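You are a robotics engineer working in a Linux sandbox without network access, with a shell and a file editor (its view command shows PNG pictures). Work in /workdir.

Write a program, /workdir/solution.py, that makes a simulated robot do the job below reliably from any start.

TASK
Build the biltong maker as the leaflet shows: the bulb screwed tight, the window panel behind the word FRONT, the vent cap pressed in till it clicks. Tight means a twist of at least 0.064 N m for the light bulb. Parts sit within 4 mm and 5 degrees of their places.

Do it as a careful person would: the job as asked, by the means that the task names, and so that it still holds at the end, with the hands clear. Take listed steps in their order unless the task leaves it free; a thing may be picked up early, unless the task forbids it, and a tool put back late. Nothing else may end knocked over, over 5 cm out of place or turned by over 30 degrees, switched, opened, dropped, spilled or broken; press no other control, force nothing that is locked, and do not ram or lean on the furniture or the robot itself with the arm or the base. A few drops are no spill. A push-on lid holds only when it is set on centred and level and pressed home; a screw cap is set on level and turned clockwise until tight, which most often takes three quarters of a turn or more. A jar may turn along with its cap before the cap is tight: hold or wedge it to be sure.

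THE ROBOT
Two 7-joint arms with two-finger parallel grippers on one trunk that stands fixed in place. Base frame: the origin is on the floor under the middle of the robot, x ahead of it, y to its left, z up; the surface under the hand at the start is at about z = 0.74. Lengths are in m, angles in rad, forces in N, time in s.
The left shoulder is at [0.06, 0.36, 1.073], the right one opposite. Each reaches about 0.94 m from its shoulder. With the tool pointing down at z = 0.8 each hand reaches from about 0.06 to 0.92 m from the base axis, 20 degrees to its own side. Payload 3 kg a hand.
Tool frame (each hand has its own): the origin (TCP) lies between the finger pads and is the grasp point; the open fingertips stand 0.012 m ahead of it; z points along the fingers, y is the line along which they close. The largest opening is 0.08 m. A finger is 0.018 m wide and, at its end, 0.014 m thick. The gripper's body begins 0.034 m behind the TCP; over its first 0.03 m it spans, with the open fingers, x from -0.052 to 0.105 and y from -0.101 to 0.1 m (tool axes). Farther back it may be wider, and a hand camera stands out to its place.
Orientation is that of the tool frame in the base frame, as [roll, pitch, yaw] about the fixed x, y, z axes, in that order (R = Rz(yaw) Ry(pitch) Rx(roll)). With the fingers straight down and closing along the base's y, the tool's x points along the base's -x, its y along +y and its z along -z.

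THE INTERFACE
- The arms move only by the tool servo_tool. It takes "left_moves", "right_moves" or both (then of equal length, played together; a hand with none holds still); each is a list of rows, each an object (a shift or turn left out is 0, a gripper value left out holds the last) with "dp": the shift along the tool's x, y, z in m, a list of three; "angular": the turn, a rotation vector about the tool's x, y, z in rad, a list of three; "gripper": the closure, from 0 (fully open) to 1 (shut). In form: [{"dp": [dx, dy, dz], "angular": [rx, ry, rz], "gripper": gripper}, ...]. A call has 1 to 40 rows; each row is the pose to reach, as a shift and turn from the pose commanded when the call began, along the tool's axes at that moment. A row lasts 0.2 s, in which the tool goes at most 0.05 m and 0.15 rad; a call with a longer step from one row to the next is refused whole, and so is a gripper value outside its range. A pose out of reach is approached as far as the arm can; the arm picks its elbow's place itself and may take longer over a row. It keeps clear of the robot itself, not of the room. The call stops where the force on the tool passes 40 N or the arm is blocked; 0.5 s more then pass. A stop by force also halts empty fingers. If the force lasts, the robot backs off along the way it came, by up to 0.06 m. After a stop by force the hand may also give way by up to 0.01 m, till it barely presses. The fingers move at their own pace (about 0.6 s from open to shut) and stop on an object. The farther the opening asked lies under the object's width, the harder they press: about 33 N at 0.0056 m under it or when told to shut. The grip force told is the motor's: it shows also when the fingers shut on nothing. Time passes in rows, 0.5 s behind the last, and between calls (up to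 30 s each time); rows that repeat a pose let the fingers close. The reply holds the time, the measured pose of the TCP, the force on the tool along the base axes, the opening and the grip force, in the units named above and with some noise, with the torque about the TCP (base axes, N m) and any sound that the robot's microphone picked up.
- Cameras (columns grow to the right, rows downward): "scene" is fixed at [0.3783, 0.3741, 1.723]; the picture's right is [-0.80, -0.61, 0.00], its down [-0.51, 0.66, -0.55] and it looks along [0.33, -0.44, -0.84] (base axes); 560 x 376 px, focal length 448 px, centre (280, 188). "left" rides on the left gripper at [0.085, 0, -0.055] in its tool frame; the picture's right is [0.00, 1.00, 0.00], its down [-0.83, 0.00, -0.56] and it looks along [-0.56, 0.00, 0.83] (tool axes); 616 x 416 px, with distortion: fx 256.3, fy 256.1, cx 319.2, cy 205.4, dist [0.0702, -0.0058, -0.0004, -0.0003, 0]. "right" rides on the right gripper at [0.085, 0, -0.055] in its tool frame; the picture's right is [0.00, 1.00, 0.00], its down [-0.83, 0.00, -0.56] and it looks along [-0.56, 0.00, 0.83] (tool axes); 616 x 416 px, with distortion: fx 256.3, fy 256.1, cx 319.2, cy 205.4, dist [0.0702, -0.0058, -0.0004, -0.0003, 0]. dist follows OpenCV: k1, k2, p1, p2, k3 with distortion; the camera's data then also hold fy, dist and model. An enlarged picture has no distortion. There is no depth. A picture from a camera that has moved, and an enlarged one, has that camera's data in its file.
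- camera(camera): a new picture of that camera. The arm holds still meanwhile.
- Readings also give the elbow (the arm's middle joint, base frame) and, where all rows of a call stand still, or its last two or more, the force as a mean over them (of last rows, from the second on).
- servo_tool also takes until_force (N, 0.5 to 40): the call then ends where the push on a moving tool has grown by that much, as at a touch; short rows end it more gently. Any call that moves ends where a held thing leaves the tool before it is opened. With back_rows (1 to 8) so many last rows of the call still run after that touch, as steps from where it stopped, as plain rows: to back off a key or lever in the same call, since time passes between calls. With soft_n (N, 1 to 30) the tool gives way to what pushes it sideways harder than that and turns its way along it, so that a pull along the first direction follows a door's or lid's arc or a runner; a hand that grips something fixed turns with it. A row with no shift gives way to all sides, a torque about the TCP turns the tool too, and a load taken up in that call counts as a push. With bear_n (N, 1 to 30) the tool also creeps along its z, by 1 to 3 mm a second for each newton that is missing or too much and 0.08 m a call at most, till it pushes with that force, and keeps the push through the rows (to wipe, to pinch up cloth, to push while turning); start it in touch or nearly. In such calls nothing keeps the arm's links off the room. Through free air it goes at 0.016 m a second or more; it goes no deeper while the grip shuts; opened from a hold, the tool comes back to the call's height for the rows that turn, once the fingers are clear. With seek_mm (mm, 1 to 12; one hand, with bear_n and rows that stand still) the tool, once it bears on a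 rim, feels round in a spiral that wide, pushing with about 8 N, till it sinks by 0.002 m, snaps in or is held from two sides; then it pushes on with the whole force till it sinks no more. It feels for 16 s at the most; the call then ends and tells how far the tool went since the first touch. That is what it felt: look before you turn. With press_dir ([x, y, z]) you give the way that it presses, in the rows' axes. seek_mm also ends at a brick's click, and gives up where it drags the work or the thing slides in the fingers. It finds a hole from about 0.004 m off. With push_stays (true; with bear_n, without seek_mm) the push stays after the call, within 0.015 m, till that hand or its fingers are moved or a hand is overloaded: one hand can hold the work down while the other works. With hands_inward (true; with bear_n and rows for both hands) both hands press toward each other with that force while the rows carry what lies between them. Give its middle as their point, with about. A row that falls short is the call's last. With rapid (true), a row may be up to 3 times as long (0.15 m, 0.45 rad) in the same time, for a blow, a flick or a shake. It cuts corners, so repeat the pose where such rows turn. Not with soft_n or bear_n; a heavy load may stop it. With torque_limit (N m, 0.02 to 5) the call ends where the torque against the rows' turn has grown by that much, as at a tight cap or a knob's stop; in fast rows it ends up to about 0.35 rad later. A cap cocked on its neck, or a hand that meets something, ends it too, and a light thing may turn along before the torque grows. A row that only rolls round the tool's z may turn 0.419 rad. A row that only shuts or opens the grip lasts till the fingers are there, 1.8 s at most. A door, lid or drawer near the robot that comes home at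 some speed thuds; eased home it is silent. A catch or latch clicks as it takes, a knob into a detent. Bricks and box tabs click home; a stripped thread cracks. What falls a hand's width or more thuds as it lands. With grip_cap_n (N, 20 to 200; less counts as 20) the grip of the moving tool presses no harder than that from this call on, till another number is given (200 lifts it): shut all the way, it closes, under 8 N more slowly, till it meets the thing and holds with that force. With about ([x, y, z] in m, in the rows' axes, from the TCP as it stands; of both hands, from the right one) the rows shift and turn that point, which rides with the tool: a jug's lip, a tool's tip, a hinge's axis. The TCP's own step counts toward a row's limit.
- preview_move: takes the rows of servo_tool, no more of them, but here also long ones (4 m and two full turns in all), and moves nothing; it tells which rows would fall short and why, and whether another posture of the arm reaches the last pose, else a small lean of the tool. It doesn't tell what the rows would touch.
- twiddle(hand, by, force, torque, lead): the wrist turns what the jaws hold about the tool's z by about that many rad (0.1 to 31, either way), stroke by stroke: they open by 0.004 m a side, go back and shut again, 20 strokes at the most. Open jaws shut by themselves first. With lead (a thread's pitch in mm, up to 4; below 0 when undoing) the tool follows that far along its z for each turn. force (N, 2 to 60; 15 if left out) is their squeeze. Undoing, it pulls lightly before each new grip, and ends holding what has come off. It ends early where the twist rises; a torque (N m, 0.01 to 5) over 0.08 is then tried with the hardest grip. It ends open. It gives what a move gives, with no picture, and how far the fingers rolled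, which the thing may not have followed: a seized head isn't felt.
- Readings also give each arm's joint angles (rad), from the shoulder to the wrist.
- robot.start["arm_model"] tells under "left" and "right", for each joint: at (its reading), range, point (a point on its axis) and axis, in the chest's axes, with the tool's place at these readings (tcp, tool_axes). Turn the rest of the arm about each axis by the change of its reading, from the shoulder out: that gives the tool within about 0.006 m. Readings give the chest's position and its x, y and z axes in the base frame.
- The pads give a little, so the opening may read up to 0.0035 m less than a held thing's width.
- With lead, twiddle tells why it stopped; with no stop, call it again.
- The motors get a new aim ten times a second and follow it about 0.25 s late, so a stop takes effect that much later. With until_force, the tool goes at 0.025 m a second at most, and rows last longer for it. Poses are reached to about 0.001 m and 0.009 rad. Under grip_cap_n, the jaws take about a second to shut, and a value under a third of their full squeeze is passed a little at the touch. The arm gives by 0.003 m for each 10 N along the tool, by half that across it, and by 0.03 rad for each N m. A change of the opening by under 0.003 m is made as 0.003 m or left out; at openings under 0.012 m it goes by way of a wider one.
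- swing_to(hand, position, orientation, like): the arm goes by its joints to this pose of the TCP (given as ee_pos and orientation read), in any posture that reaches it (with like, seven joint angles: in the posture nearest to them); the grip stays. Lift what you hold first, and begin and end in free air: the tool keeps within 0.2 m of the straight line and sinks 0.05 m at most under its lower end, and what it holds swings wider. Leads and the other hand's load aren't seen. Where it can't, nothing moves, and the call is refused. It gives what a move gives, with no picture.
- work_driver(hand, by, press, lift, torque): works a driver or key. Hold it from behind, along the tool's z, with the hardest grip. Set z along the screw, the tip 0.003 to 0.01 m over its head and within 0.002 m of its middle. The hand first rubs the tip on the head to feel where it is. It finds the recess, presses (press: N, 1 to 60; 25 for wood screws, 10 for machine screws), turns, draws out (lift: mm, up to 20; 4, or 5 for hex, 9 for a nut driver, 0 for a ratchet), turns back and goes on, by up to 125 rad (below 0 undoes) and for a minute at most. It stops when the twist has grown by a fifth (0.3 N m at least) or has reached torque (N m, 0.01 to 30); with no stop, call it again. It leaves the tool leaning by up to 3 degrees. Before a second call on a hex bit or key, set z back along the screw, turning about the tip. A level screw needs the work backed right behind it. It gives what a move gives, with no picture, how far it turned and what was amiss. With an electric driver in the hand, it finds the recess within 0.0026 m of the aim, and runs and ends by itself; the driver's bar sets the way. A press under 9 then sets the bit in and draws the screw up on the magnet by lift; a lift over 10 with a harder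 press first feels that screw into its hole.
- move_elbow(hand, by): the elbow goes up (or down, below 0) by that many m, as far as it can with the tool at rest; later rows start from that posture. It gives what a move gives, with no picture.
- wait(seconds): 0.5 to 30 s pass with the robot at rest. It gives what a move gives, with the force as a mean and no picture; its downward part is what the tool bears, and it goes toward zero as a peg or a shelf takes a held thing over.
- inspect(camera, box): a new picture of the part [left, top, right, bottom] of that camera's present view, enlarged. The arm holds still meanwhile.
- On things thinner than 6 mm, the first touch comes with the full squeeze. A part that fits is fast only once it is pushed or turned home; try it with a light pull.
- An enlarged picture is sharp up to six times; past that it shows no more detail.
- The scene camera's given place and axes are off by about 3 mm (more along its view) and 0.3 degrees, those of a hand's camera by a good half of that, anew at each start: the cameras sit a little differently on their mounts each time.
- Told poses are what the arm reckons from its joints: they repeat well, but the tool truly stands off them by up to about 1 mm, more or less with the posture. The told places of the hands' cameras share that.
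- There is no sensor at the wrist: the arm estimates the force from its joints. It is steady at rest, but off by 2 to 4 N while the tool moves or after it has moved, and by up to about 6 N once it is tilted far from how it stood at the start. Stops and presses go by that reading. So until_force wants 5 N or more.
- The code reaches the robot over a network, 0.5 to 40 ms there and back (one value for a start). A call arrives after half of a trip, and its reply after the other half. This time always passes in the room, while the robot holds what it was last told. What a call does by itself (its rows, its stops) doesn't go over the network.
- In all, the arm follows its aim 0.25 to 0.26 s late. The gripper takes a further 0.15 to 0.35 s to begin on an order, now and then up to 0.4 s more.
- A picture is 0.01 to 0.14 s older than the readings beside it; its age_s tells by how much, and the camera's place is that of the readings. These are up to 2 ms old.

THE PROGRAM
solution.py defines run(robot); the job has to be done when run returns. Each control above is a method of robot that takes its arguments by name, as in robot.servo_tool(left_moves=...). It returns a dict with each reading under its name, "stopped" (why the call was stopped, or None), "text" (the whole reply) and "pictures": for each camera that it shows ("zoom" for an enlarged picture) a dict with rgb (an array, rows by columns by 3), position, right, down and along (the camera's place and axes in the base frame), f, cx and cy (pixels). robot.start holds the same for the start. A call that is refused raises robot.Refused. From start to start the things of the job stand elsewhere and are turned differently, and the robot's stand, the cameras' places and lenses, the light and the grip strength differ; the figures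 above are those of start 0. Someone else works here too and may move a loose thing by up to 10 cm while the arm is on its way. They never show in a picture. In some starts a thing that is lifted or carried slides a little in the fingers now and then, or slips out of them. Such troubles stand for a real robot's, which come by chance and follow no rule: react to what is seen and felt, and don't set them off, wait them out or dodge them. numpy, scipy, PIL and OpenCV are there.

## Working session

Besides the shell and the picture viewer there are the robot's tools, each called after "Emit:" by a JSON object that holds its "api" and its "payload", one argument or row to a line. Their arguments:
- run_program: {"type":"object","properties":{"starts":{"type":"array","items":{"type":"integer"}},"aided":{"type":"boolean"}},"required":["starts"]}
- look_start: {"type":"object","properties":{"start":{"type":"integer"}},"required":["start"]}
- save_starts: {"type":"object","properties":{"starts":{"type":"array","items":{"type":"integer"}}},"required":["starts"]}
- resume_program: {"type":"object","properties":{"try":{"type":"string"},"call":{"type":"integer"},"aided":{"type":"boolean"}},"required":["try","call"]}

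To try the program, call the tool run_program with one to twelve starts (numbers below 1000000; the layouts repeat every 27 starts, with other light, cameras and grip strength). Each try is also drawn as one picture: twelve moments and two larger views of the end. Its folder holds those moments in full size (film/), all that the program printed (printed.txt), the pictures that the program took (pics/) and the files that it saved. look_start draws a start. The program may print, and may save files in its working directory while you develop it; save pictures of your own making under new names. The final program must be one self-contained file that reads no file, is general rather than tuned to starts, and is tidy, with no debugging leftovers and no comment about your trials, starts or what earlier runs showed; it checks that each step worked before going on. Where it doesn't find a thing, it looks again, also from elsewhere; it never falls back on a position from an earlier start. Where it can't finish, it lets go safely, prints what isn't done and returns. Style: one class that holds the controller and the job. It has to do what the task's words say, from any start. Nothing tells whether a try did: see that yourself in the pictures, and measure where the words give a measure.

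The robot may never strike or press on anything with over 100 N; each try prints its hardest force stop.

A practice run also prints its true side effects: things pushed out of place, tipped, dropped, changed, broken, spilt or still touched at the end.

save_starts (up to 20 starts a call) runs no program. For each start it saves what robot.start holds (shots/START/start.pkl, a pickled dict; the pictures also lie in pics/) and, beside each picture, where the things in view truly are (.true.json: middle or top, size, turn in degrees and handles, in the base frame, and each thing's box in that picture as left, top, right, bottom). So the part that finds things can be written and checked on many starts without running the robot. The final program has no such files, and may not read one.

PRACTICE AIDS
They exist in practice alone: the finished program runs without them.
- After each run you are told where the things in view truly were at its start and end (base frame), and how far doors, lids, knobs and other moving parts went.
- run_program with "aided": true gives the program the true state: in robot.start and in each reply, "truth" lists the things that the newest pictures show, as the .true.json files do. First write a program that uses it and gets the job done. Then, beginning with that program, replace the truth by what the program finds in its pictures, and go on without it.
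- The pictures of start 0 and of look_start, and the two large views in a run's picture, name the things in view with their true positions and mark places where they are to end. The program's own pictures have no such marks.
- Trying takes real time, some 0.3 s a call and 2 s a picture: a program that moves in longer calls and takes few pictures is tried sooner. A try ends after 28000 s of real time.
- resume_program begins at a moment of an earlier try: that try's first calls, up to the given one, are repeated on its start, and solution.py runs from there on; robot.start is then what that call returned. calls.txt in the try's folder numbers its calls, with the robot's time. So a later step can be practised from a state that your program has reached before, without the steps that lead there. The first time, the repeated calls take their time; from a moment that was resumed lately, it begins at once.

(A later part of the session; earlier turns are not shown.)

```bash
cd /workdir && cat src/00_head.py src/10_shapes.py src/15_arm.py src/17_grips.py
```

```text
"""Builds the biltong maker: bulb, drip pan, four panels, three rods, lid and vent cap.

Parts are found by matching their shapes to pictures from the hand cameras. While one hand
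holds a part over its place, the other looks at both, and the offset seen is taken out.
Lengths are in metres and angles in degrees unless a name says otherwise.
"""
from functools import partial
from itertools import groupby, product
from types import SimpleNamespace

import cv2
import numpy as np
from scipy.spatial.transform import Rotation

HANDS = ("left", "right")
OTHER = {"left": "right", "right": "left"}
SIDE = {"left": 1, "right": -1}

# The robot.
UPPER_ARM, FOREARM, WRIST_OFFSET, WRIST_TO_TCP = 0.3266, 0.3928, 0.088, 0.207
FOREARM_BEND = np.arctan2(0.0825, 0.384)
ROLL_INWARD, ROLL_OUTWARD = 209.0, 119.0
OPEN, FINGERTIP = 0.08, 0.012
DOWN = np.diag([-1.0, 1.0, -1.0, 1.0])
CAMERA = np.array([[0, -0.8285, -0.56, 0.085], [1, 0, 0, 0], [0, -0.56, 0.8285, -0.055], [0, 0, 0, 1]])
MOUNT_ERROR = np.r_[0.0013, 0.0013, 0.0025, np.radians([0.15, 0.15, 0.15])]
VIEW_ERROR = np.r_[0.0006, 0.0006, 0.0006, np.radians([0.05, 0.05, 0.05])]
PARK = {"left": (0.52, 0.33, 1.22), "right": (0.52, -0.45, 1.2)}
STATIONS = ({"left": (0.6, 0.27), "right": (0.6, -0.4)}, {"right": (0.62, -0.1)})
MORE_STATIONS = ({"right": (0.52, -0.3), "left": (0.55, 0.08)},)
NEAREST = 0.45
WORKSPACE = ((0.42, 1.0), (-0.7, 0.5))
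EASY_REACH = 0.765
BASE_PLAY = 0.041
STANDOFF, RETREAT = 0.07, 0.06
GRAZE = 0.0015
HANDOVER, FORBIDDEN = 0.6, 100.0

# How far a pose may be off, as a shift and a turn, and the least quality of a fit that counts.
ROUGHLY = (0.005, 0.005, 0.0002, 0.02, 0.02, 2.0)
NEARLY = (0.0015, 0.0015, 0, 0, 0, 0.5)
STANDING = (0.003, 0.001, 0.0007, 1.5, 0.1, 0.2)
LEANING = (0.001, 0.0004, 0.0003, 1.2, 0.05, 0.2)
HELD = (0.0013, 0.001, 0.0013, 0.6, 0.8, 0.6)
ROLLED = (0.002, 0.001, 0.002, 7.0, 7.0, 0.5)
SLID = (0.006, 0.0015, 0.006, 1.5, 4.0, 1.5)
SET_DOWN = (0.002, 0.002, 0.003, 2.0, 2.0, 0.7)
DROPPED = (0.005, 0.005, 0.004, 3.0, 3.0, 2.5)
FOUND, LIKELY, ALIKE = 0.25, 0.7, 0.55
SEATED_ASIDE, SEATED_ABOVE, SEATED_BELOW = 0.008, 0.0045, 0.007
MOST_SKEW = 7.0
ATTEMPTS = 5

# The kit.
PANELS = ("back", "window", "gauze")
TABLE = 0.74
BASE_TOP, GROOVE_FLOOR, UPRIGHT_TOP, PEG_TOP, SOCKET_TOP = 0.036, 0.012, 0.118, 0.128, 0.058
GROOVE_X, GROOVE_Y = 0.06775, 0.10775
PANEL_HEIGHT, PANEL_HALF, WIDE_HALF, GAUZE_HALF = 0.235, 0.0045, 0.1115, 0.062
LEDGE_OUT, NOTCH_FLOOR, TOOTH_TOP, NOTCH_PITCH = 0.0155, 0.213, 0.223, 0.035
SLOT_PITCH, SLOT_FLOOR = 0.052, 0.008
ROD_RADIUS, ROD_HALF, ROD_ON_REST = 0.006, 0.1015, 0.02
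LID_RIM, LID_TOP, COLLAR_TOP, COLLAR_RADIUS = 0.009, 0.018, 0.036, 0.027
LID_INNER = np.array([0.073, 0.113])
CAP_SPIGOT, CAP_TOP, CAP_RADIUS = 0.010, 0.024, 0.026
BULB_CENTRE, BULB_RADIUS, BULB_GRIP = 0.0495, 0.0225, 0.0575
PAN_TOP = 0.018
BOX_TOP = GROOVE_FLOOR + PANEL_HEIGHT


def shift(x=0.0, y=0.0, z=0.0):
    pose = np.eye(4)
    pose[:3, 3] = x, y, z
    return pose


def turn(axis, degrees):
    pose = np.eye(4)
    pose[:3, :3] = Rotation.from_euler(axis, degrees, degrees=True).as_matrix()
    return pose


def about(point, motion):
    """The motion, made about the given point instead of the origin."""
    return shift(*point) @ motion @ shift(*-np.asarray(point))


def twist(vector):
    """The pose of six numbers: a shift and a rotation vector in radians."""
    pose = shift(*vector[:3])
    pose[:3, :3] = Rotation.from_rotvec(vector[3:]).as_matrix()
    return pose


def untwist(pose):
    return np.r_[pose[:3, 3], Rotation.from_matrix(pose[:3, :3]).as_rotvec()]


def inverse(pose):
    return np.linalg.inv(pose)


def apply(pose, points):
    return np.asarray(points, float) @ pose[:3, :3].T + pose[:3, 3]


def unit(vectors):
    return vectors / np.maximum(np.linalg.norm(vectors, axis=-1, keepdims=True), 1e-12)


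def dot(a, b):
    return np.sum(a * b, axis=-1)


def wrap(degrees, period=360.0):
    return (degrees + period / 2) % period - period / 2


def distance(pose, other):
    """How far two poses are apart, in millimetres and degrees together."""
    step = untwist(inverse(pose) @ other)
    return np.linalg.norm(np.r_[1000 * step[:3], np.degrees(step[3:])])


def shortfall(value, enough):
    """A cost that is nothing at enough, one at zero and forbidding below zero."""
    return np.clip(1 - value / enough, 0, None) ** 2 + FORBIDDEN * (value < 0)


def heading(pose):
    return np.degrees(np.arctan2(pose[1, 0], pose[0, 0]))


def tool(position, yaw=0.0, tilt=0.0, roll=0.0):
    """A tool pose: fingers down, then tilted toward the heading yaw, the camera trailing."""
    return shift(*position) @ turn("z", yaw) @ turn("x", roll) @ turn("y", -tilt) @ DOWN


def sight_line(azimuth, elevation):
    """The direction in which one looks down at something from this elevation."""
    yaw, dip = np.radians(azimuth), np.radians(elevation)
    return np.stack([np.cos(yaw) * np.cos(dip), np.sin(yaw) * np.cos(dip), -np.sin(dip)], -1)


def box(x, y, z):
    """A box as its lowest and highest corner; a single number stands for a range about zero."""
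    return np.array([(-a, a) if np.isscalar(a) else sorted(a) for a in (x, y, z)], float).T


def box_edges(corners):
    low, high = corners
    edges = []
    for axis in range(3):
        for pick in product((low, high), repeat=2):
            ends = np.array([low, high])
            for other, corner in zip(((axis + 1) % 3, (axis + 2) % 3), pick):
                ends[:, other] = corner[other]
            if high[axis] > low[axis] and not any(np.array_equal(ends, e) for e in edges):
                edges.append(ends)
    return edges


def box_skin(corners, step):
    """Points on the surface of a box, about step apart."""
    axes = [np.linspace(a, b, int(np.ceil((b - a) / step)) + 1) for a, b in corners.T]
    grid = np.stack(np.meshgrid(*axes), -1).reshape(-1, 3)
    return grid[((grid == corners[0]) | (grid == corners[1])).any(1)]


def disc_boxes(radius, z):
    """Boxes that fill most of an upright cylinder."""
    return [box(radius * np.cos(a), radius * np.sin(a), z) for a in np.radians([20, 45, 70])]


def inset(corners, depth):
    """A box made smaller, as rounded edges make it look."""
    return corners + np.array([[1], [-1]]) * depth


def outline(x, y, z):
    return box_edges(box(x, y, (z, z)))


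def circle(radius, z, count=24):
    angles = np.linspace(0, 2 * np.pi, count, endpoint=False)
    return np.c_[radius * np.cos(angles), radius * np.sin(angles), np.full(count, z)]


def ring(radius, z, count=24):
    """A circle as tangents, each touching it in its middle."""
    corners = circle(radius / np.cos(np.pi / count), z, count)
    return list(np.stack([corners, np.roll(corners, 1, 0)], 1))


def dots(x, y, z, step=0.025):
    """Points that cover a level rectangle or line."""
    return box_skin(box(x, y, (z, z)), step)


def border(x, y, z, step=0.025):
    return np.unique(np.vstack([box_skin(edge, step) for edge in outline(x, y, z)]), axis=0)


def pieces(edges, longest=0.022):
    """The edges, cut into short pieces."""
    cut = []
    for start, end in edges:
        stops = np.linspace(start, end, int(np.ceil(np.linalg.norm(end - start) / longest)) + 1)
        cut += zip(stops[:-1], stops[1:])
    return np.array(cut).reshape(-1, 2, 3)


def shape(boxes, edges=(), marks=(), cones=(), balls=(), core=None, period=180):
    """What is known of a kind of thing, about the middle of its foot.

    boxes fill it; edges, cones (two ends and their radii) and balls give the lines that a picture
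    of it shows; marks are sets of points with the colour that they show from above, and core is
    one that shows its colour to all sides; period is the turn about the vertical after which it
    looks the same.
    """
    skin = np.vstack([box_skin(corners, 0.03) for corners in boxes])
    return SimpleNamespace(boxes=np.array(boxes), skin=skin, pieces=pieces(edges), marks=marks,
                           cones=cones, balls=balls, core=core, period=period)


def base_shape():
    gap = GROOVE_FLOOR, BASE_TOP
    boxes = [box(0.085, 0.125, (0, GROOVE_FLOOR)), box(0.0625, 0.1025, gap),
             *disc_boxes(0.016, (BASE_TOP, SOCKET_TOP))]
    edges = (box_edges(box(0.0848, 0.1248, (0.0008, BASE_TOP))) + ring(0.0157, SOCKET_TOP, 12)
             + outline(0.0726, 0.1127, BASE_TOP) + outline(0.0624, 0.1023, BASE_TOP))
    for side in (1, -1):
        across = (side * 0.0603, side * 0.0721)
        boxes += [box(0.059, across, (BASE_TOP, UPRIGHT_TOP)),
                  box((side * 0.073, side * 0.085), 0.125, gap),
                  box(0.073, (side * 0.113, side * 0.125), gap)]
        boxes += [box((end * 0.051, end * 0.059), across, (UPRIGHT_TOP, PEG_TOP))
                  for end in (1, -1)]
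        edges += box_edges(box(0.0588, (side * 0.0602, side * 0.0718), (0.0367, 0.117)))
    marks = [("wood", border(0.079, 0.119, BASE_TOP)), ("dark", border(GROOVE_X, GROOVE_Y, 0.034)),
             ("white", circle(0.012, SOCKET_TOP, 8)), ("wood", circle(0.035, BASE_TOP, 8)),
             ("table", border(0.1, 0.14, 0))]
    return shape(boxes, edges, marks)


def wide_shape():
    body = box(WIDE_HALF, PANEL_HALF, (0, PANEL_HEIGHT))
    return shape([body], box_edges(inset(body, 0.0002)))


def gauze_shape():
    body = box(GAUZE_HALF, PANEL_HALF, (0, PANEL_HEIGHT))
    ledge = box(0.052, (PANEL_HALF, LEDGE_OUT), (0.203, NOTCH_FLOOR))
    teeth = [box((side * near, side * far), (PANEL_HALF, LEDGE_OUT), (NOTCH_FLOOR, TOOTH_TOP))
             for side in (1, -1) for near, far in ((0.007, 0.028), (0.042, 0.052))]
    edges = box_edges(inset(body, (0.0002, 0.0002, 0.0006)))
    edges += [e for e in box_edges(ledge) if e[0, 2] < NOTCH_FLOOR]
    edges += [e for tooth in teeth for e in box_edges(tooth) if e[1, 2] > NOTCH_FLOOR]
    return shape([body, ledge, *teeth], edges, period=360)


def holder_shape():
    slots = SLOT_PITCH * (np.arange(4) - 1.5)
    walls = np.r_[-0.1, np.c_[slots - 0.00525, slots + 0.00525].ravel(), 0.1].reshape(-1, 2)
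    boxes = [box(0.113, wall, (0, BASE_TOP)) for wall in walls]
    boxes += [box((end * 0.113, end * 0.123), 0.1, (0, BASE_TOP)) for end in (1, -1)]
    edges = box_edges(box(0.123, 0.1, (0, BASE_TOP)))
    for slot in slots:
        edges += outline(0.113, (slot - 0.00525, slot + 0.00525), BASE_TOP)
    tops = np.vstack([dots(0.05, (slot, slot), SLOT_FLOOR + PANEL_HEIGHT) for slot in slots])
    marks = [("solid", border(0.113, 0.09, BASE_TOP)), ("solid", tops),
             ("table", border(0.138, 0.115, 0))]
    return shape(boxes, edges, marks)


def lid_shape():
    body = box(0.085, 0.125, (0, LID_TOP))
    edges = box_edges(inset(body, 0.0002)) + ring(0.0261, COLLAR_TOP, 16) + ring(0.0227, COLLAR_TOP, 16)
    marks = [("wood", border(0.075, 0.115, LID_TOP)), ("wood", border(0.045, 0.06, LID_TOP)),
             ("plain", circle(0.025, COLLAR_TOP, 12)), ("table", border(0.097, 0.137, 0))]
    return shape([body, *disc_boxes(COLLAR_RADIUS, (LID_TOP, COLLAR_TOP))], edges, marks)


def pan_shape():
    edges = [edge * np.where(edge[0] != edge[1], 0.88, 1)
             for edge in outline(0.0495, 0.0995, PAN_TOP) + outline(0.0493, 0.0993, 0.001)]
    marks = [("plain", dots(0.03, 0.08, 0.01)), ("plain", border(0.043, 0.092, PAN_TOP)),
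             ("table", border(0.06, 0.11, 0.01))]
    return shape([box(0.05, 0.1, (0, PAN_TOP))], edges, marks)


def bulb_shape():
    boxes = [*disc_boxes(0.016, (0.034, 0.065)), box(0.005, 0.005, (0, 0.034))]
    marks = [("white", circle(0.008, BULB_CENTRE, 4)), ("white", circle(0.017, BULB_CENTRE, 8)),
             ("tinted", circle(0.032, BULB_CENTRE, 12))]
    heights = 0.004, 0.009, 0.0135, 0.018, 0.022, 0.026, 0.03, 0.034, 0.038
    radii = 0.0068, 0.0068, 0.0068, 0.0075, 0.009, 0.0108, 0.0133, 0.0163, 0.0193
    cones = [((0, 0, heights[i]), (0, 0, heights[i + 1]), radii[i:i + 2]) for i in range(8)]
    return shape(boxes, marks=marks, cones=cones, balls=[((0, 0, BULB_CENTRE), BULB_RADIUS)], period=0)


def cap_shape():
    boxes = [*disc_boxes(CAP_RADIUS, (CAP_SPIGOT, CAP_TOP)), *disc_boxes(0.021, (0, CAP_SPIGOT))]
    edges = ring(CAP_RADIUS - 0.0005, CAP_TOP - 0.0005, 20) + ring(CAP_RADIUS, CAP_SPIGOT, 20)
    marks = [("grey", circle(0.01, CAP_TOP, 4)), ("grey", circle(0.021, CAP_TOP, 10)),
             ("tinted", circle(0.035, CAP_SPIGOT, 12))]
    return shape(boxes, edges, marks, period=0,
                 cones=[((0, 0, CAP_SPIGOT), (0, 0, CAP_TOP - 0.002), (CAP_RADIUS,) * 2)])


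def rod_shape():
    """Unlike the other shapes, a rod is given about its centre."""
    ends = [edge[:, [0, 2, 1]] for side in (1, -1) for edge in ring(0.0056, side * (ROD_HALF - 0.0004), 10)]
    beside = np.array(list(product((-0.014, 0.014), (-0.094, -0.086, 0.086, 0.094), [0])))
    tips = np.array([(0, y, 0) for y in (-0.096, -0.086, 0.086, 0.096)])
    marks = [("wood", dots((0, 0), 0.08, 0, 0.015)), ("wood", tips), ("table", beside),
             ("table", np.array([(0, 0.11, 0), (0, -0.11, 0)]))]
    return shape([box(0.0045, ROD_HALF, 0.0045)], ends, marks, core=marks[0],
                 cones=[((0, -ROD_HALF, 0), (0, ROD_HALF, 0), (ROD_RADIUS,) * 2)])


def rest_shape():
    boxes, edges = [box(0.04, 0.064, (0, 0.003))], []
    for side in (1, -1):
        across = (side * 0.064, side * 0.076)
        rail = box(0.048, across, (0, 0.014))
        teeth = [box((x - 0.0025, x + 0.0025), across, (0.014, 0.02))
                 for x in map(sum, product((-NOTCH_PITCH, 0, NOTCH_PITCH), (-0.0105, 0.0105)))]
        boxes += [rail, *teeth]
        edges += box_edges(rail) + [e for tooth in teeth for e in box_edges(tooth) if e[0, 2] > 0.019]
    beside = np.array(list(product((-0.047, 0.047), np.linspace(-0.05, 0.05, 5), [0])))
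    beyond = np.array(list(product((-0.0175, 0.0175), (-0.095, -0.085, 0.085, 0.095), [0])))
    tips = np.array(list(product((-0.045, 0.045), (-0.07, 0.07), [0.017])))
    marks = [("wood", dots(0.034, 0.068, 0.006, 0.017)), ("wood", tips), ("table", beside), ("table", beyond)]
    return shape(boxes, edges, marks)


def hand_boxes(width):
    """The hand in its tool frame, with the fingers this far apart: five boxes, then the fingers'."""
    boxes = [box(0.018, 0.102, (-0.105, -0.034)), box((-0.052, -0.03), 0.016, (-0.081, -0.045)),
             box((0.076, 0.108), 0.013, (-0.082, -0.05)), box((0.03, 0.076), 0.005, (-0.098, -0.068)),
             box(0.04, 0.04, (-0.2, -0.105))]
    for side in (1, -1):
        inner = side * width / 2
        boxes += [box(0.009, (inner, inner + side * 0.014), (-0.006, 0.012)),
                  box(0.009, (inner + side * 0.006, inner + side * 0.017), (-0.011, -0.006)),
                  box(0.0095, (inner + side * 0.01, inner + side * 0.02), (-0.016, -0.011)),
                  box(0.0105, (inner + side * 0.014, inner + side * 0.025), (-0.034, -0.016))]
    return np.array(boxes)


SHAPES = {
    "base": base_shape(), "holder": holder_shape(), "lid": lid_shape(), "pan": pan_shape(),
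< truncated lines 354-401 >
...(speed, speed[::-1])
            share = np.cumsum(speed) / speed.sum()
        values += list(start + share[:, None] * (end - start))
    return tool_poses(np.array(values or stops[-1:]))


def ways_between(start, end):
    """Ways to try between two sets of tool angles: plain ones by their length, then detours."""
    ways = [[start, end]]
    for height, inward in product(np.arange(0.85, 1.33, 0.04), (1.2, 0.7, 0.62, 0.54, 0.47)):
        rise = [np.r_[stop[:2], max(stop[2], height), stop[3:]] for stop in (start, end)]
        near = [np.r_[min(stop[0], inward), stop[1:]] for stop in rise]
        ways += [[start, near[0], end], [start, near[1], end], [start, *near, end],
                 [start, rise[0], *near, rise[1], end],
                 [start, rise[0], np.r_[near[0][:3], end[3:]], rise[1], end],
                 [start, rise[0], np.r_[near[1][:3], start[3:]], rise[1], end]]
    distinct = {}
    for way in ways:
        way = [way[0], *(b for a, b in zip(way, way[1:]) if leg_length(a, b) > 1e-6)]
        distinct[np.round(way, 3).tobytes()] = way
    random, detours = np.random.default_rng(0), []
    for _ in range(300):
        shares = np.sort(random.random((2, 6)), axis=0)
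        swerves = random.normal(size=(2, 6)) * (0.05, 0.07, 0.06, 15, 0, 10) + (0, 0, 0.03, 0, 0, 0)
        detours.append([start, *(start + shares * (end - start) + swerves), end])

    def length(way):
        return sum(map(leg_length, way, way[1:])) + 0.04 * len(way)

    return sorted(distinct.values(), key=length) + sorted(detours, key=length)


def angle_between(a, b):
    return np.degrees(np.arccos(np.clip(dot(a, b), -1, 1)))


def frames(origins, x_axes, z_axes):
    poses = np.tile(np.eye(4), (len(origins), 1, 1))
    x_axes = unit(x_axes - dot(x_axes, z_axes)[:, None] * z_axes)
    poses[:, :3] = np.stack([x_axes, np.cross(z_axes, x_axes), z_axes, origins], -1)
    return poses


def arm_links(hand, shoulder, poses):
    """For each tool pose, with the elbow up: the arm's reach to spare, and where its links are.

    The room left in the wrist joints counts as reach too, at two millimetres a degree.
    """
    pointing = poses[:, :3, 2]
    knuckle = poses[:, :3, 3] - WRIST_TO_TCP * pointing
    wrist, forearm = knuckle, unit(knuckle - shoulder - (0, 0, UPPER_ARM))
    for _ in range(4):
        outward = knuckle - wrist + FOREARM * forearm
        outward = unit(outward - dot(outward, pointing)[:, None] * pointing)
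        wrist = knuckle - WRIST_OFFSET * outward
        span = np.linalg.norm(wrist - shoulder, axis=1)
        along = unit(wrist - shoulder)
        up = unit((0, 0, 1) - along[:, 2:] * along)
        lift = np.arccos(np.clip((UPPER_ARM ** 2 + span ** 2 - FOREARM ** 2) / (2 * UPPER_ARM * span), -1, 1))
        elbow = shoulder + UPPER_ARM * (np.cos(lift)[:, None] * along + np.sin(lift)[:, None] * up)
        slope = -FOREARM_BEND - np.arcsin(UPPER_ARM * np.sin(lift) / FOREARM)
        forearm = np.cos(slope)[:, None] * along + np.sin(slope)[:, None] * up
    bend = np.degrees(np.arctan2(dot(forearm, outward), dot(forearm, pointing)))
    swivel = angle_between(np.cross(outward, pointing), np.cross(up, along))
    roll = np.degrees(np.arctan2(dot(outward, poses[:, :3, 1]), -dot(outward, poses[:, :3, 0])))
    roll = wrap(roll * SIDE[hand] - (ROLL_INWARD - ROLL_OUTWARD) / 2)
    room = np.minimum.reduce([bend + 9, 170 - bend, 110 - swivel,
                              (ROLL_INWARD + ROLL_OUTWARD) / 2 - 8 - np.abs(roll)])
    spare = np.minimum.reduce([UPPER_ARM + FOREARM - span, span - 0.28, room / 500])
    return spare, link_boxes(hand, elbow, wrist, knuckle, up, pointing)


def link_boxes(hand, elbow, wrist, knuckle, up, pointing):
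    """The wrist and the forearm, each as its poses and its boxes; both bulge to the inner side."""
    bulge = np.array([-0.06, 0.125]) * SIDE[hand]
    wrist_boxes = [box((-0.1, 0.05), 0.06, (-0.085, 0.055)), box((-0.145, -0.035), bulge, 0.055)]
    arm_boxes = [box(0.06, bulge, (-FOREARM, 0)), box(0.06, 0.115, (-FOREARM - 0.06, 0.07 - FOREARM))]
    return [(frames(knuckle, knuckle - wrist, pointing), np.array(wrist_boxes)),
            (frames(wrist, up, unit(wrist - elbow)), np.array(arm_boxes))]


def linkage(model, angles):
    """At these joint angles: the tool's pose, a point on each joint's axis, and those axes."""
    pose, points, axes = model["chest"], [], []
    for point, axis, angle in zip(model["point"], model["axis"], angles - model["at"]):
        points.append(apply(pose, point))
        axes.append(pose[:3, :3] @ axis)
        pose = pose @ about(point, twist(np.r_[0, 0, 0, np.multiply(axis, angle)]))
    tip = shift(*model["tcp"])
    tip[:3, :3] = np.transpose(model["tool_axes"])
    return pose @ tip, np.array(points), np.array(axes)


def swivel_of(model, angles):
    """By how many degrees the elbow's axis is off level."""
    return np.degrees(np.arcsin(linkage(model, angles)[2][3, 2]))


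def joint_rates(pose, points, axes):
    return np.vstack([np.cross(axes, pose[:3, 3] - points).T, axes.T])


def joints_for(model, angles, goal):
    """The joint angles for a nearby tool pose: the arm turns its joints as little as may be."""
    for _ in range(8):
        pose, points, axes = linkage(model, angles)
        rates = joint_rates(pose, points, axes)
        miss = np.r_[goal[:3, 3] - pose[:3, 3], untwist(goal @ inverse(pose))[3:]]
        if np.abs(miss).max() < 0.001:
            break
        for _ in range(2):
            step = rates.T @ np.linalg.solve(rates @ rates.T + 1e-4 * np.eye(6), miss)
            allowed = np.clip(angles + step, *np.transpose(model["range"]))
            rates[:, allowed != angles + step] = 0
        angles = allowed
    return angles


def joints_round(model, angles, third):
    """Joint angles, a small step apart, that swing the elbow round till the third joint has this angle.

    The tool stays where it is. With that joint at zero, the elbow is on top.
    """
    goal, postures = linkage(model, angles)[0], [angles]
    low, high = np.transpose(model["range"])
    way = np.sign(third - angles[2])
    while len(postures) < 80 and way * (third - angles[2]) > 0.02:
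        idle = np.linalg.svd(joint_rates(*linkage(model, angles)))[2][-1]
        step = 0.05 * way * idle * np.sign(idle[2])
        if abs(idle[2]) < 0.1 or (np.where(step > 0, high - angles, angles - low) < 3 * np.abs(step)).any():
            break
        angles = joints_for(model, angles + step, goal)
        postures.append(angles)
    return postures


def joints_along(model, angles, poses):
    """The joint angles as the tool moves on from the first pose, and by how much it falls short."""
    postures, miss = [angles], 0
    for goal in poses[1:] @ inverse(poses[0]) @ linkage(model, angles)[0]:
        postures.append(joints_for(model, postures[-1], goal))
        error = untwist(inverse(goal) @ linkage(model, postures[-1])[0])
        miss = max(miss, np.linalg.norm(error * (1, 1, 1, 0.2, 0.2, 0.2)))
    return postures, miss


def links_at(hand, model, postures):
    places = []
    for angles in postures:
        pose, points, axes = linkage(model, angles)
        knuckle, up = apply(pose, (0, 0, -WRIST_TO_TCP)), np.cross(points[5] - points[3], axes[3])
        places.append((points[3], points[5], knuckle, up, pose[:3, 2]))
    return link_boxes(hand, *np.swapaxes(places, 0, 1))


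def separation(poses, boxes, item):
    """How far boxes, carried by each of the poses, keep from a thing; negative when they overlap."""
    relative = inverse(item.pose) @ poses
    own = relative[:, :3, :3].transpose(0, 2, 1)
    fixed = np.broadcast_to(np.eye(3), own.shape)
    crossed = np.cross(own[:, :, None], fixed[:, None]).reshape(-1, 9, 3)
    crossed[np.linalg.norm(crossed, axis=-1) < 1e-4] = (0, 0, 1)
    axes = np.concatenate([fixed, own, unit(crossed)], 1).transpose(0, 2, 1)
    turned = own @ axes
    theirs = item.shape.boxes
    apart = ((boxes.mean(1) @ turned + relative[:, None, :3, 3] @ axes)[:, :, None]
             - (theirs.mean(1) @ axes)[:, None])
    sizes = ((np.ptp(boxes, axis=1) @ np.abs(turned))[:, :, None]
             + (np.ptp(theirs, axis=1) @ np.abs(axes))[:, None]) / 2
    return (np.abs(apart) - sizes).max(-1).min((1, 2))


def clearance(poses, boxes, things):
    """How far boxes, carried by each of the poses, keep from all the things, up to 5 cm."""
    gaps = np.full(len(poses), 0.05)
    corners = boxes.reshape(-1, 3)
    middles = poses[:, :3] @ np.r_[(corners.min(0) + corners.max(0)) / 2, 1]
    for item in things:
        local, theirs = apply(inverse(item.pose), middles), item.shape.boxes.reshape(-1, 3)
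        away = np.linalg.norm(local - np.clip(local, theirs.min(0), theirs.max(0)), axis=1)
        near = np.flatnonzero(away < np.linalg.norm(np.ptp(corners, axis=0)) / 2 + gaps)
        for first in range(0, len(near), 300):
            some = near[first:first + 300]
            gaps[some] = np.minimum(gaps[some], separation(poses[some], boxes, item))
    return gaps


def obstacle(pose, *boxes):
    return SimpleNamespace(kind="obstacle", pose=pose, shape=SimpleNamespace(boxes=np.array(boxes)))


def handling(kind, grips, width, spins, force=100, play=0.012, bearing=(-0.006, 0.003), held=HELD):
    """How a kind of part is handled.

    grips are tool poses in the part's frame, each with a cost; the camera may be on either side.
    width is the part's width between the pads, and play how much wider the fingers open for it.
    spins are the motions after which the part fits its seat as before, and bearing is the range of
    heights over its seat in which it counts as down. held is how far it may be off in the fingers.
    """
    poses = np.array([pose @ turn("z", side) for pose, _ in grips for side in (0, 180)])
    costs = np.array([cost + extra for _, cost in grips for extra in (0, 0.02)])
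    costs += shortfall(clearance(poses, hand_boxes(OPEN)[:5], [thing(kind, np.eye(4))]), 0.008)
    return SimpleNamespace(grips=poses[costs < FORBIDDEN], costs=costs[costs < FORBIDDEN], width=width,
                           opening=width + play, spins=np.array(spins), force=force, bearing=bearing, held=held)


def turns(axis, step):
    return [turn(axis, angle) for angle in range(0, 360, step)]


def wide_handling(kind):
    """The farther from its middle a wide panel is held, the more it creeps round between the pads."""
    grips = [(end @ tool((-offset, 0, PANEL_HEIGHT - depth), tilt=tilt), 80 * offset ** 2 + 40 * (0.016 - depth))
             for end, offset, depth, tilt
             in product(turns("z", 180), (0.001, 0.035, 0.05), (0.006, 0.011, 0.016), (0, 15, 30, 38, 45))]
    return handling(kind, grips, 2 * PANEL_HALF, turns("z", 180))


def gauze_handling():
    """A gauze panel is held over one of the teeth on its ledge."""
    middle = shift(y=(LEDGE_OUT - PANEL_HALF) / 2)
    grips = [(middle @ end @ tool((-offset, 0, height), tilt=tilt),
              4 * abs(offset) + 20 * (height - 0.214) + tilt / 500)
             for end, offset, height, tilt
             in product(turns("z", 180), (-0.0175, 0.0175, 0.045), (0.214, 0.219), (0, 8, 15, 30, 38, 45))]
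    return handling("gauze", grips, LEDGE_OUT + PANEL_HALF, [np.eye(4)])


def round_handling(kind, heights, radius, tilts, spins, **options):
    """A round part is held at the first of the heights at which the fingers have room."""
    grips = [(tool((0, 0, height + tilt * 0.0001), yaw, tilt), tilt / 60 + 0.3 * rank)
             for (rank, height), yaw, tilt in product(enumerate(heights), range(0, 360, 30), tilts)]
    return handling(kind, grips, 2 * radius, spins, **options)


def pan_handling():
    grips = [(side @ tool((-0.0495, along, PAN_TOP), yaw=90), 10 * abs(along))
             for side, along in product(turns("z", 180), (0, 0.03, -0.03))]
    return handling("pan", grips, 0.003, turns("z", 180), play=0.018)


def rod_handling():
    """A rod is round, so the hand may lean to either side of it, and differently in its seat."""
    holds = (0, 0), (0.03, 0), (0.06, 0), (0.09, 0), (0, 25), (0.09, 25)
    grips = [(end @ turn("y", roll) @ tool((0, -offset, rise), 90, tilt),
              6 * offset + tilt / 100 + abs(roll) / 100 + 35 * (rise + 0.001))
             for end, roll, (offset, tilt), rise
             in product(turns("z", 180), (0, 10, -10, 25, -25), holds, (-0.001, 0.003, 0.0065))]
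    spins = [turn("y", roll) @ end for roll in (0, 10, -10, 20, -20) for end in turns("z", 180)]
    return handling("rod", grips, 2 * ROD_RADIUS, spins, play=0.006, bearing=(-0.006, 0.007))


def base_handling():
    grips = [(tool((0, side * 0.0662, UPRIGHT_TOP - 0.012), tilt=tilt), tilt / 100)
             for side, tilt in product((1, -1), (0, 20))]
    return handling("base", grips, 0.012, [np.eye(4)])


HANDLING = {
    "bulb": round_handling("bulb", (BULB_CENTRE + 0.002, BULB_GRIP), BULB_RADIUS, [0],
                           turns("z", 30), force=20, bearing=(-0.0025, 0.003), held=ROLLED),
    "cap": round_handling("cap", (0.017, 0.023, 0.028), CAP_RADIUS, (0, 15, 30), turns("z", 30),
                          play=0.014),
    "lid": round_handling("lid", [LID_TOP + 0.0135], COLLAR_RADIUS, (0, 12, 24), turns("z", 180),
                          play=0.02),
    "back": wide_handling("back"), "window": wide_handling("window"), "gauze": gauze_handling(),
    "pan": pan_handling(), "rod": rod_handling(), "base": base_handling(),
}
MEETINGS = [shift(0.54, 0, 0.85) @ turn("z", yaw) for yaw in (-110, -70, 70, 110)]


def slides(item):
    """Poses to which a held part may have slid between the pads."""
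    motions = [np.eye(4), shift(0.01), shift(-0.01), shift(z=0.01)]
    motions += [turn("y", way * angle) for angle in (8, 16, 24, 32) for way in (1, -1)]
    return item.pose @ item.pivot @ np.array(motions) @ inverse(item.pivot)


def edge_first(seat, edge, tilt, depth, back, snug):
    """The poses that take a part into a seat of this depth, leading with the given point.

    Tilted, and set back from the wall, the part dips that point into the seat. It then goes snug
    up to the wall, which leaves all the play to its other end, and is levelled.
    """
    toward, up = unit(np.multiply(edge, (1, 1, 0))), np.array([0, 0, 1])
    dipped = about(edge, twist(np.r_[0, 0, 0, np.radians(tilt) * np.cross(up, toward)]))
    stops = [(-back, depth + 0.004), (-back, depth - 0.005), (snug, depth - 0.005)]
    poses = [seat @ shift(*(along * toward + height * up)) for along, height in stops]
    return [*(pose @ dipped for pose in poses), poses[-1]]


def swaying(rim, across=0.0025, along=0.0):
    """Poses that sink slowly past the one at the rim of a seat, swaying so as to drop into it."""
    angles = np.radians(np.arange(12) * (120 if along else 180))
    heights = np.linspace(0.002, -0.0025, len(angles))
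    return [shift(z=height) @ rim @ shift(along * np.sin(angle), across * np.cos(angle))
            for angle, height in zip(angles, heights)]
```

```bash
cd /workdir && (time ./w/all.sh) > w/all_out.txt 2>&1 &
cd /workdir && sed -n 170,198p src/10_shapes.py; sed -n 1,30p src/15_arm.py; cat src/20_vision.py
```

```text
    for side in (1, -1):
        inner = side * width / 2
        boxes += [box(0.009, (inner, inner + side * 0.014), (-0.006, 0.012)),
                  box(0.009, (inner + side * 0.006, inner + side * 0.017), (-0.011, -0.006)),
                  box(0.0095, (inner + side * 0.01, inner + side * 0.02), (-0.016, -0.011)),
                  box(0.0105, (inner + side * 0.014, inner + side * 0.025), (-0.034, -0.016))]
    return np.array(boxes)


SHAPES = {
    "base": base_shape(), "holder": holder_shape(), "lid": lid_shape(), "pan": pan_shape(),
    "bulb": bulb_shape(), "cap": cap_shape(), "rod": rod_shape(), "rest": rest_shape(),
    "back": wide_shape(), "window": wide_shape(), "gauze": gauze_shape(),
}


def skin_of(*items):
    return np.vstack([apply(item.pose, item.shape.skin) for item in items])


def thing(kind, pose):
    """A thing on the table.

    While it is held, pivot is the tool's pose in the thing's frame, grip is what that was planned to be,
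    and home is where it was taken from. seats are the poses in the base's frame in which it may
    end, and seat is the one that it has once it is built in.
    """
    return SimpleNamespace(kind=kind, shape=SHAPES[kind], pose=pose, pivot=np.eye(4), quality=0.0,
                           grip=None, home=pose, seats=[], seat=None)


def tool_angles(hand, pose):
    """A tool pose as position, yaw, roll and tilt, the yaw wound as this hand's wrist allows."""
    yaw, roll, pitch = Rotation.from_matrix((pose @ DOWN)[:3, :3]).as_euler("ZXY", degrees=True)
    middle = -60 * SIDE[hand]
    return np.r_[pose[:3, 3], middle + wrap(yaw - middle), roll, -pitch]


def tool_poses(values):
    poses = np.tile(np.eye(4), (len(values), 1, 1))
    poses[:, :3, :3] = Rotation.from_euler("ZXY", values[:, 3:] * (1, 1, -1), degrees=True).as_matrix()
    poses[:, :3, 3] = values[:, :3]
    return poses @ DOWN


def leg_length(start, end):
    """The length of a leg between two sets of tool angles, a turn of 2 degrees counting as 1 cm."""
    return max(np.linalg.norm(end[:3] - start[:3]), np.abs(end[3:] - start[3:]).sum() / 200)


def path_through(stops, step, ease=False):
    """Tool poses along straight legs, a step apart at most; with ease, each leg starts and ends slowly."""
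    values = []
    for start, end in zip(stops[:-1], stops[1:]):
        steps = leg_length(start, end) / step
        share = np.linspace(0, 1, int(np.ceil(steps)) + 1)[1:]
        if ease:
            speed = np.minimum(1, np.arange(1, np.ceil(steps) + 3) / 3)
            speed = np.minimum(speed, speed[::-1])


def make_view(picture, hand, tool_pose, hands):
    """A picture with its camera's told place on the hand and the hands that may hide things."""
    camera = np.eye(4)
    camera[:3] = np.array([picture[key] for key in ("right", "down", "along", "position")]).T
    light = cv2.GaussianBlur(picture["rgb"].astype(np.float32), (0, 0), 0.6) + 8
    return SimpleNamespace(light=light, focal=picture["f"], hand=hand, hands=hands,
                           centre=np.array([picture["cx"], picture["cy"]]) - 0.5,
                           tool=tool_pose, lens=inverse(tool_pose) @ camera, camera=camera, maps={},
                           known=None)


def project(view, points):
    local = apply(inverse(view.camera), points)
    return local[..., :2] / np.maximum(local[..., 2:], 1e-3) * view.focal + view.centre


def in_picture(view, pixels):
    return ((pixels > 2) & (pixels < np.array(view.light.shape[1::-1]) - 3)).all(-1)


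def sample(image, pixels):
    flat = pixels.reshape(-1, pixels.shape[-2], 2).astype(np.float32)
    values = cv2.remap(image, flat, None, cv2.INTER_LINEAR, borderMode=cv2.BORDER_REPLICATE)
    return values.reshape(pixels.shape[:-1] + image.shape[2:])


def hidden(eye, points, things, skin=0.0007):
    """Which of the points the things hide from the eye."""
    blocked = np.zeros(points.shape[:-1], bool)
    for item in things:
        into = inverse(item.pose)
        start = apply(into, eye)
        rays = apply(into, points) - start
        rays[np.abs(rays) < 1e-9] = 1e-9
        for low, high in item.shape.boxes:
            if ((low < start) & (start < high)).all():
                continue
            first, second = (low + skin - start) / rays, (high - skin - start) / rays
            enter, leave = np.minimum(first, second).max(-1), np.maximum(first, second).min(-1)
            blocked |= (enter < leave) & (enter > 0) & (enter < 1)
    return blocked


def colour_map(view, name):
    """How surely each pixel shows the named colour, from 0 to 1."""
    red, green, blue = np.log(np.moveaxis(view.light, -1, 0))
    warm, light = red - blue, (red + green + blue) / 3

    def above(value, level, width):
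        return np.clip((value - level) / width + 0.5, 0, 1)

    leaf = above(green - (red + blue) / 2, 0.12, 0.06) * (1 - above(warm, 0.15, 0.1))
    wood, table = above(warm, 0.22, 0.12), above(-warm, 0.2, 0.1) * (1 - leaf)
    plain = np.clip(1 - wood - table - leaf, 0, 1)
    level = np.median(light[table > 0.5]) if (table > 0.5).any() else np.median(light)
    white = plain * above(light, min(level + 0.25, 5.4), 0.2)
    return {"wood": wood, "table": table, "green": leaf, "plain": plain, "white": white,
            "grey": plain - white, "tinted": 1 - plain, "solid": 1 - table,
            "dark": above(level - light, 0.45, 0.4) * (1 - table)}[name].astype(np.float32)


def colours(view, name):
    """A view's map of the named colour, or with "free" of what no hand covers; each is made once."""
    if name not in view.maps:
        view.maps[name] = free_pixels(view) if name == "free" else colour_map(view, name)
    return view.maps[name]


def plan_view(views, name, height, grid):
    """The named colour as the views show it at this height, and where they show it at all."""
    points = np.dstack([grid, np.full(grid.shape[:2], height)])
    total, weight = np.zeros((2,) + grid.shape[:2], np.float32)
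    for view in views:
        eye, pixels = view.camera[:3, 3], project(view, points)
        steep = unit(eye - points)[..., 2] ** 6
        seen = steep * in_picture(view, pixels) * sample(colours(view, "free"), pixels)
        total += seen * sample(colours(view, name), pixels)
        weight += seen
    return (total + 0.003) / (weight + 0.01)


def bare_table(views, spots, step=0.005):
    """Which of the spots the views show as table; small marks and gleams on it don't count."""
    low, high = spots.min((0, 1)) - 0.03, spots.max((0, 1)) + 0.03
    grid = np.dstack(np.meshgrid(*map(np.arange, low, high, (step, step)), indexing="ij"))
    table = (plan_view(views, "table", TABLE, grid) > 0.5).astype(np.uint8)
    table = cv2.morphologyEx(table, cv2.MORPH_CLOSE, np.ones((5, 5), np.uint8))
    cells = np.round((spots - low) / step).astype(int)
    return table[cells[..., 0], cells[..., 1]] > 0


def free_pixels(view):
    """A mask of the pixels that no hand covers."""
    mask = np.ones(view.light.shape[:2], np.float32)
    for hand in view.hands:
        for corners in hand.shape.boxes:
            points = apply(hand.pose, box_skin(corners, 0.03))
            points = points[apply(inverse(view.camera), points)[:, 2] > 0.03]
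            if len(points):
                hull = cv2.convexHull(project(view, points).astype(np.int32))
                cv2.fillConvexPoly(mask, hull, 0.0)
    return mask


def scan(views, kind, height, count, step=0.003):
    """The likeliest places of a kind of thing standing at this height, with their scores."""
    form = SHAPES[kind]
    pad = int(0.19 / step)
    xs, ys = (np.arange(low - pad * step, high + pad * step, step) for low, high in WORKSPACE)
    grid = np.dstack(np.meshgrid(xs, ys, indexing="ij"))
    maps = [plan_view(views, name, height + points[0, 2], grid) for name, points in form.marks]
    rows, columns = len(xs) - 2 * pad, len(ys) - 2 * pad
    yaws = np.arange(-90, 90, 3.0) if form.period else [0.0]
    best, best_yaw = np.zeros((2, rows, columns), np.float32)
    for yaw in yaws:
        score = np.ones((rows, columns), np.float32)
        for colours, (_, points) in zip(maps, form.marks):
            cells = np.round(apply(turn("z", yaw), points)[:, :2] / step).astype(int) + pad
            score *= 0.1 + 0.9 * sum(colours[i:i + rows, j:j + columns] for i, j in cells) / len(cells)
        best_yaw[score > best] = yaw
        best = np.maximum(best, score)
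    found = []
    for _ in range(count):
        i, j = np.unravel_index(best.argmax(), best.shape)
        pose = shift(xs[i + pad], ys[j + pad], height) @ turn("z", best_yaw[i, j])
        found.append((float(best[i, j]) ** (1 / len(maps)), pose))
        cv2.circle(best, (int(j), int(i)), int(0.012 / step), 0.0, -1)
    return found


def likeness(views, item):
    """How well the colours in the views suit a thing at its pose, from 0 to 1."""
    scores = []
    for name, points in item.shape.marks:
        spots = apply(item.pose, points)
        scores.append(0.1 + 0.9 * plan_view(views, name, spots[0, 2], spots[None, :, :2]).mean())
    return np.prod(scores) ** (1 / len(scores))


def core_shown(views, item, poses, others):
    """For each pose of a thing, the share of its core that has the right colour in the views."""
    if not item.shape.core:
        return np.ones(len(poses))
    name, points = item.shape.core
    spots = np.array([apply(pose, points) for pose in poses])
    total = weight = np.full(len(poses), 0.01)
    for view in views:
        pixels = project(view, spots)
        seen = in_picture(view, pixels) & ~hidden(view.camera[:3, 3], spots, [*others, *view.hands])
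        total, weight = total + dot(seen, sample(colours(view, name), pixels)), weight + seen.sum(1)
    return total / weight


def lines_of(item, eye):
    """The pieces of line that a thing shows to an eye, in the thing's frame."""
    eye = apply(inverse(item.pose), eye)
    lines = [item.shape.pieces]
    for *ends, radii in item.shape.cones:
        axis, sight = np.subtract(ends[1], ends[0]), eye - ends[0]
        side = np.cross(unit(axis), sight)
        facing = (radii[0] + (radii[1] - radii[0]) * (sight @ axis) / (axis @ axis)) / np.linalg.norm(side)
        if abs(facing) < 0.9:
            front, flank = facing * unit(np.cross(side, axis)), np.sqrt(1 - facing ** 2) * unit(side)
            lines.append(pieces([ends + np.outer(radii, front + way * flank) for way in (1, -1)]))
    for centre, radius in item.shape.balls:
        sight = eye - centre
        share = radius / np.linalg.norm(sight)
        across = unit(np.cross(sight, (0.3, 0.1, 1)))
        axes = np.array([across, np.cross(unit(sight), across), unit(sight)])
        rim = np.array(ring(radius * np.sqrt(1 - share ** 2), radius * share)) @ axes
        lines.append(rim[rim.mean(1)[:, 2] > -0.5 * radius] + centre)
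    return np.concatenate(lines)


def known_lines(view, things):
    """A mask of the pixels on the lines that these things show in a view."""
    mask, eye = np.zeros(view.light.shape[:2], np.float32), view.camera[:3, 3]
    for item in things:
        lines = apply(item.pose, lines_of(item, eye))
        depths = apply(inverse(view.camera), lines)[..., 2].min(1)
        shown = (depths > 0.03) & ~hidden(eye, lines.mean(1), things)
        for ends, depth in zip(project(view, lines[shown]), depths[shown]):
            cv2.line(mask, *np.round(ends).astype(int).tolist(), 1.0, 2 + int(0.002 * view.focal / depth))
    return mask


def lever(frame, points, gradients):
    """How values with these gradients at these points change with a twist in this frame."""
    local = gradients @ frame[:3, :3]
    return np.c_[local, np.cross(apply(inverse(frame), points), local)]


def trace(view, item, others, reach, peaks=6):
    """Looks for edges in a picture, up to reach to both sides of each visible line of a thing."""
    eye = view.camera[:3, 3]
    lines = apply(item.pose, lines_of(item, eye))
    ends = project(view, lines)
    length = np.linalg.norm(ends[:, 1] - ends[:, 0], axis=1)
    depth = apply(inverse(view.camera), lines.mean(1))[:, 2]
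    keep = in_picture(view, ends).all(1) & (length > 1.5) & (depth > 0.03)
    tested = lines[:, :1] + np.array([0.1, 0.5, 0.9])[:, None] * (lines[:, 1:] - lines[:, :1])
    keep[keep] = ~hidden(eye, tested[keep], [item, *others, *view.hands]).any(1)
    if keep.sum() < 3:
        return None
    lines, ends, length, depth = lines[keep], ends[keep], length[keep], depth[keep]
    along, pixel = ends[:, 1] - ends[:, 0], depth / view.focal
    normal = unit(along[:, ::-1] * (1, -1))
    half = int(np.clip(reach / np.median(pixel), 4, 90))
    spots = ends[:, :1] + np.linspace(0.1, 0.9, 8)[:, None] * along[:, None]
    steps = np.arange(-half - 2, half + 3)
    spots = spots[:, :, None] + steps[:, None] * normal[:, None, None]
    profile = sample(view.light, spots).mean(1)
    slope = np.linalg.norm(profile[:, 2:] ** 1.5 - profile[:, :-2] ** 1.5, axis=-1)
    before, at, after = slope[:, :-2], slope[:, 1:-1], slope[:, 2:]
    contrast = np.linalg.norm(np.log(profile[:, 3:-1] / profile[:, 1:-3]), axis=-1)
    if view.known is not None:
        contrast *= sample(view.known, spots).mean(1)[:, 2:-2] < 0.7
    crest = np.where((at >= before) & (at > after) & (contrast > 0.025), contrast, 0)
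    place = steps[2:-2] + (before - after) / np.minimum(2 * (before - 2 * at + after), -1e-6)
    order = np.argsort(-crest, axis=1)[:, :peaks]
    crest, place = (np.take_along_axis(values, order, 1) for values in (crest, place))
    middle = lines.mean(1)
    sideways = np.c_[normal, -dot(normal, project(view, middle) - view.centre) / view.focal]
    return SimpleNamespace(view=view, item=item, points=middle, pixel=pixel,
                           gradients=sideways @ view.camera[:3, :3].T,
                           weight=np.clip(length / 12, 0.3, 1), strength=crest / (crest + 0.12),
                           offsets=np.where(crest > 0, place, 0) * pixel[:, None])


def settle(traces, rows, sigmas, spent, starts, scales):
    """From each start, the steps that bring the lines onto nearby edges, and how each line matches.

    rows tell how each line moves with the unknowns, sigmas how far these may be off, and spent
    how far they have gone already.
    """
    offsets, strength, pixel, weight = (np.concatenate([getattr(t, key) for t in traces])
                                        for key in ("offsets", "strength", "pixel", "weight"))
    noise = np.hypot(0.0005, 0.5 * pixel)
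    steps = starts
    for scale in scales:
        width = np.hypot(scale, 0.7 * pixel)[:, None]
        gaps = offsets - (steps @ rows.T)[..., None]
        pull = strength / (1 + (gaps / width) ** 2) ** 2
        pick = pull.argmax(-1)
        aims = offsets[np.arange(len(offsets)), pick]
        match = pull.max(-1) * weight
        weighted = rows.T * (match / np.hypot(noise, scale / 2) ** 2)[:, None]
        normal = weighted @ rows + np.diag(sigmas ** -2.0)
        right = dot(weighted, aims[:, None]) - spent / sigmas ** 2
        steps = np.linalg.solve(normal, right[..., None])[..., 0]
    return steps, match, weight


def fit(views, loose, fixed, mounts, calibrate=False):
    """Moves the loose things till their lines lie on the edges in the views.

    loose holds pairs of a thing and how far its pose may be off, as a shift and a turn in its
    pivot's frame; if the base is among them, the parts built into it go along with it. Each view's
    camera gives a little too; with calibrate, so do the camera mounts. Each loose thing gets a
    quality, from 0 to 1.
    """
    items = [item for item, _ in loose]
    sigmas = [np.r_[sigma[:3], np.radians(sigma[3:])] + 1e-5 for _, sigma in loose]
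    sigmas += [VIEW_ERROR] * len(views) + [MOUNT_ERROR * (1 if calibrate else 1e-3)] * len(HANDS)
    sigmas = np.array(sigmas)
    spent = np.zeros_like(sigmas)
    priors, told = [item.pose for item in items], dict(mounts)
    random = np.random.default_rng(0)
    base = next((i for i, item in enumerate(items) if item.kind == "base"), None)
    riders = [i for i, item in enumerate(items) if item.seat is not None and base is not None]

    def around(i):
        return [other for other in (*items, *fixed) if other is not items[i]]

    def placed(i, step):
        return priors[i] @ items[i].pivot @ twist(step) @ inverse(items[i].pivot)

    def place_all():
        for i, item in enumerate(items):
            item.pose = placed(i, spent[i])
        for i in riders:
            items[i].pose = items[base].pose @ inverse(priors[base]) @ items[i].pose
        for hand, step in zip(HANDS, spent[-len(HANDS):]):
            mounts[hand] = told[hand] @ CAMERA @ twist(step) @ inverse(CAMERA)
        for view, step in zip(views, spent[len(items):]):
            view.camera = view.tool @ mounts[view.hand] @ view.lens @ twist(step)

    def improve(chosen, reach, starts, scales):
        place_all()
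        traces, rows = [], []
        for (v, view), i in product(enumerate(views), chosen):
            found = trace(view, items[i], around(i), reach)
            if found:
                block = np.zeros((len(found.points),) + sigmas.shape)
                joints = {i: (1, items[i].pose @ items[i].pivot), len(items) + v: (-1, view.camera),
                          HANDS.index(view.hand) - len(HANDS): (-1, view.tool @ CAMERA)}
                if i in riders and base in chosen:
                    joints[base] = 1, items[base].pose @ items[base].pivot
                for index, (sign, frame) in joints.items():
                    block[:, index] = sign * lever(frame, found.points, found.gradients)
                traces.append(found)
                rows.append(block.reshape(len(block), -1))
        if not traces:
            return
        steps, match, weight = settle(traces, np.vstack(rows), sigmas.ravel(), spent.ravel(),
                                      starts.reshape(len(starts), -1), scales)
        totals = spent + steps.reshape(starts.shape)
        owners = np.concatenate([[id(t.item)] * len(t.points) for t in traces])
        for i in chosen:
            poses = [placed(i, total[i]) for total in totals]
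            match[:, owners == id(items[i])] *= core_shown(views, items[i], poses, around(i))[:, None]
        best = (match.sum(1) - 0.15 * ((totals / sigmas) ** 2).sum((1, 2))).argmax()
        moved = [*chosen, *range(len(items), len(spent))]
        spent[moved] = totals[best, moved]
        for i in chosen:
            own = owners == id(items[i])
            items[i].quality = match[best, own].sum() / (weight[own].sum() + 2)

    for i, item in sorted(enumerate(items), key=lambda pair: pair[0] != base and pair[0] not in riders):
        item.quality = 0.0
        size = np.linalg.norm(item.shape.skin - item.pivot[:3, 3], axis=1).max()
        play = sigmas[i, :3].max() + size * sigmas[i, 3:].max()
        starts = np.zeros((80,) + sigmas.shape)
        starts[1:, i] = random.normal(size=(79, 6)) * sigmas[i]
        first = np.clip(play / 4, 0.001, 0.004)
        improve([i, *riders] if i == base else [i], 2 * play + 0.004, starts, np.geomspace(first, 0.0007, 7))
    for scale in (0.001, 0.0006):
        improve(range(len(items)), 0.004, np.zeros((1,) + sigmas.shape), [scale, 0.0005, 0.0004])
    place_all()


def lean_of(item, base_pose):
    """The angle by which a built-in panel leans; other parts don't lean."""
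    top = apply(inverse(base_pose @ item.seat) @ item.pose, (0, 0, PANEL_HEIGHT))
    return -np.degrees(top[1] / PANEL_HEIGHT) if item.kind in PANELS else 0.0


def resting(item, things, ceiling):
    """The pose in which a thing comes to lie on the table, or on what is under the ceiling."""
    reach, depth = item.shape.skin.max(0), item.shape.skin[:, 2].min()
    foot = box_skin(box(reach[0], reach[1], (depth, depth)), 0.008)
    foot = foot if item.shape.period else foot[np.hypot(*foot.T[:2]) < reach[0]]
    place = shift(*item.pose[:2, 3]) @ turn("z", heading(item.pose))
    tops = np.full(len(foot), TABLE)
    for other in things:
        spots = apply(inverse(other.pose) @ place, foot)[:, :2]
        for low, high in other.shape.boxes + (0, 0, other.pose[2, 3]):
            over = ((low[:2] < spots) & (spots < high[:2])).all(1) & (high[2] < ceiling)
            tops[over] = np.maximum(tops[over], high[2])
    leans = [turn("xy", angles) for angles in product(sorted(range(-16, 17, 2), key=abs), repeat=2)]
    heights = [round((tops - apply(lean, foot)[:, 2]).max(), 4) for lean in leans]
    return shift(z=min(heights)) @ place @ leans[np.argmin(heights)]


def overlaps(item, things, depth):
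    """Whether a thing reaches this deep into one of the others; a rod may lie in its rest."""
    things = [other for other in things if {other.kind, item.kind} != {"rest", "rod"}]
    depth = min(depth, np.ptp(item.shape.skin, axis=0).min() / 3)
    return clearance(item.pose[None], item.shape.boxes, things)[0] < -depth
```

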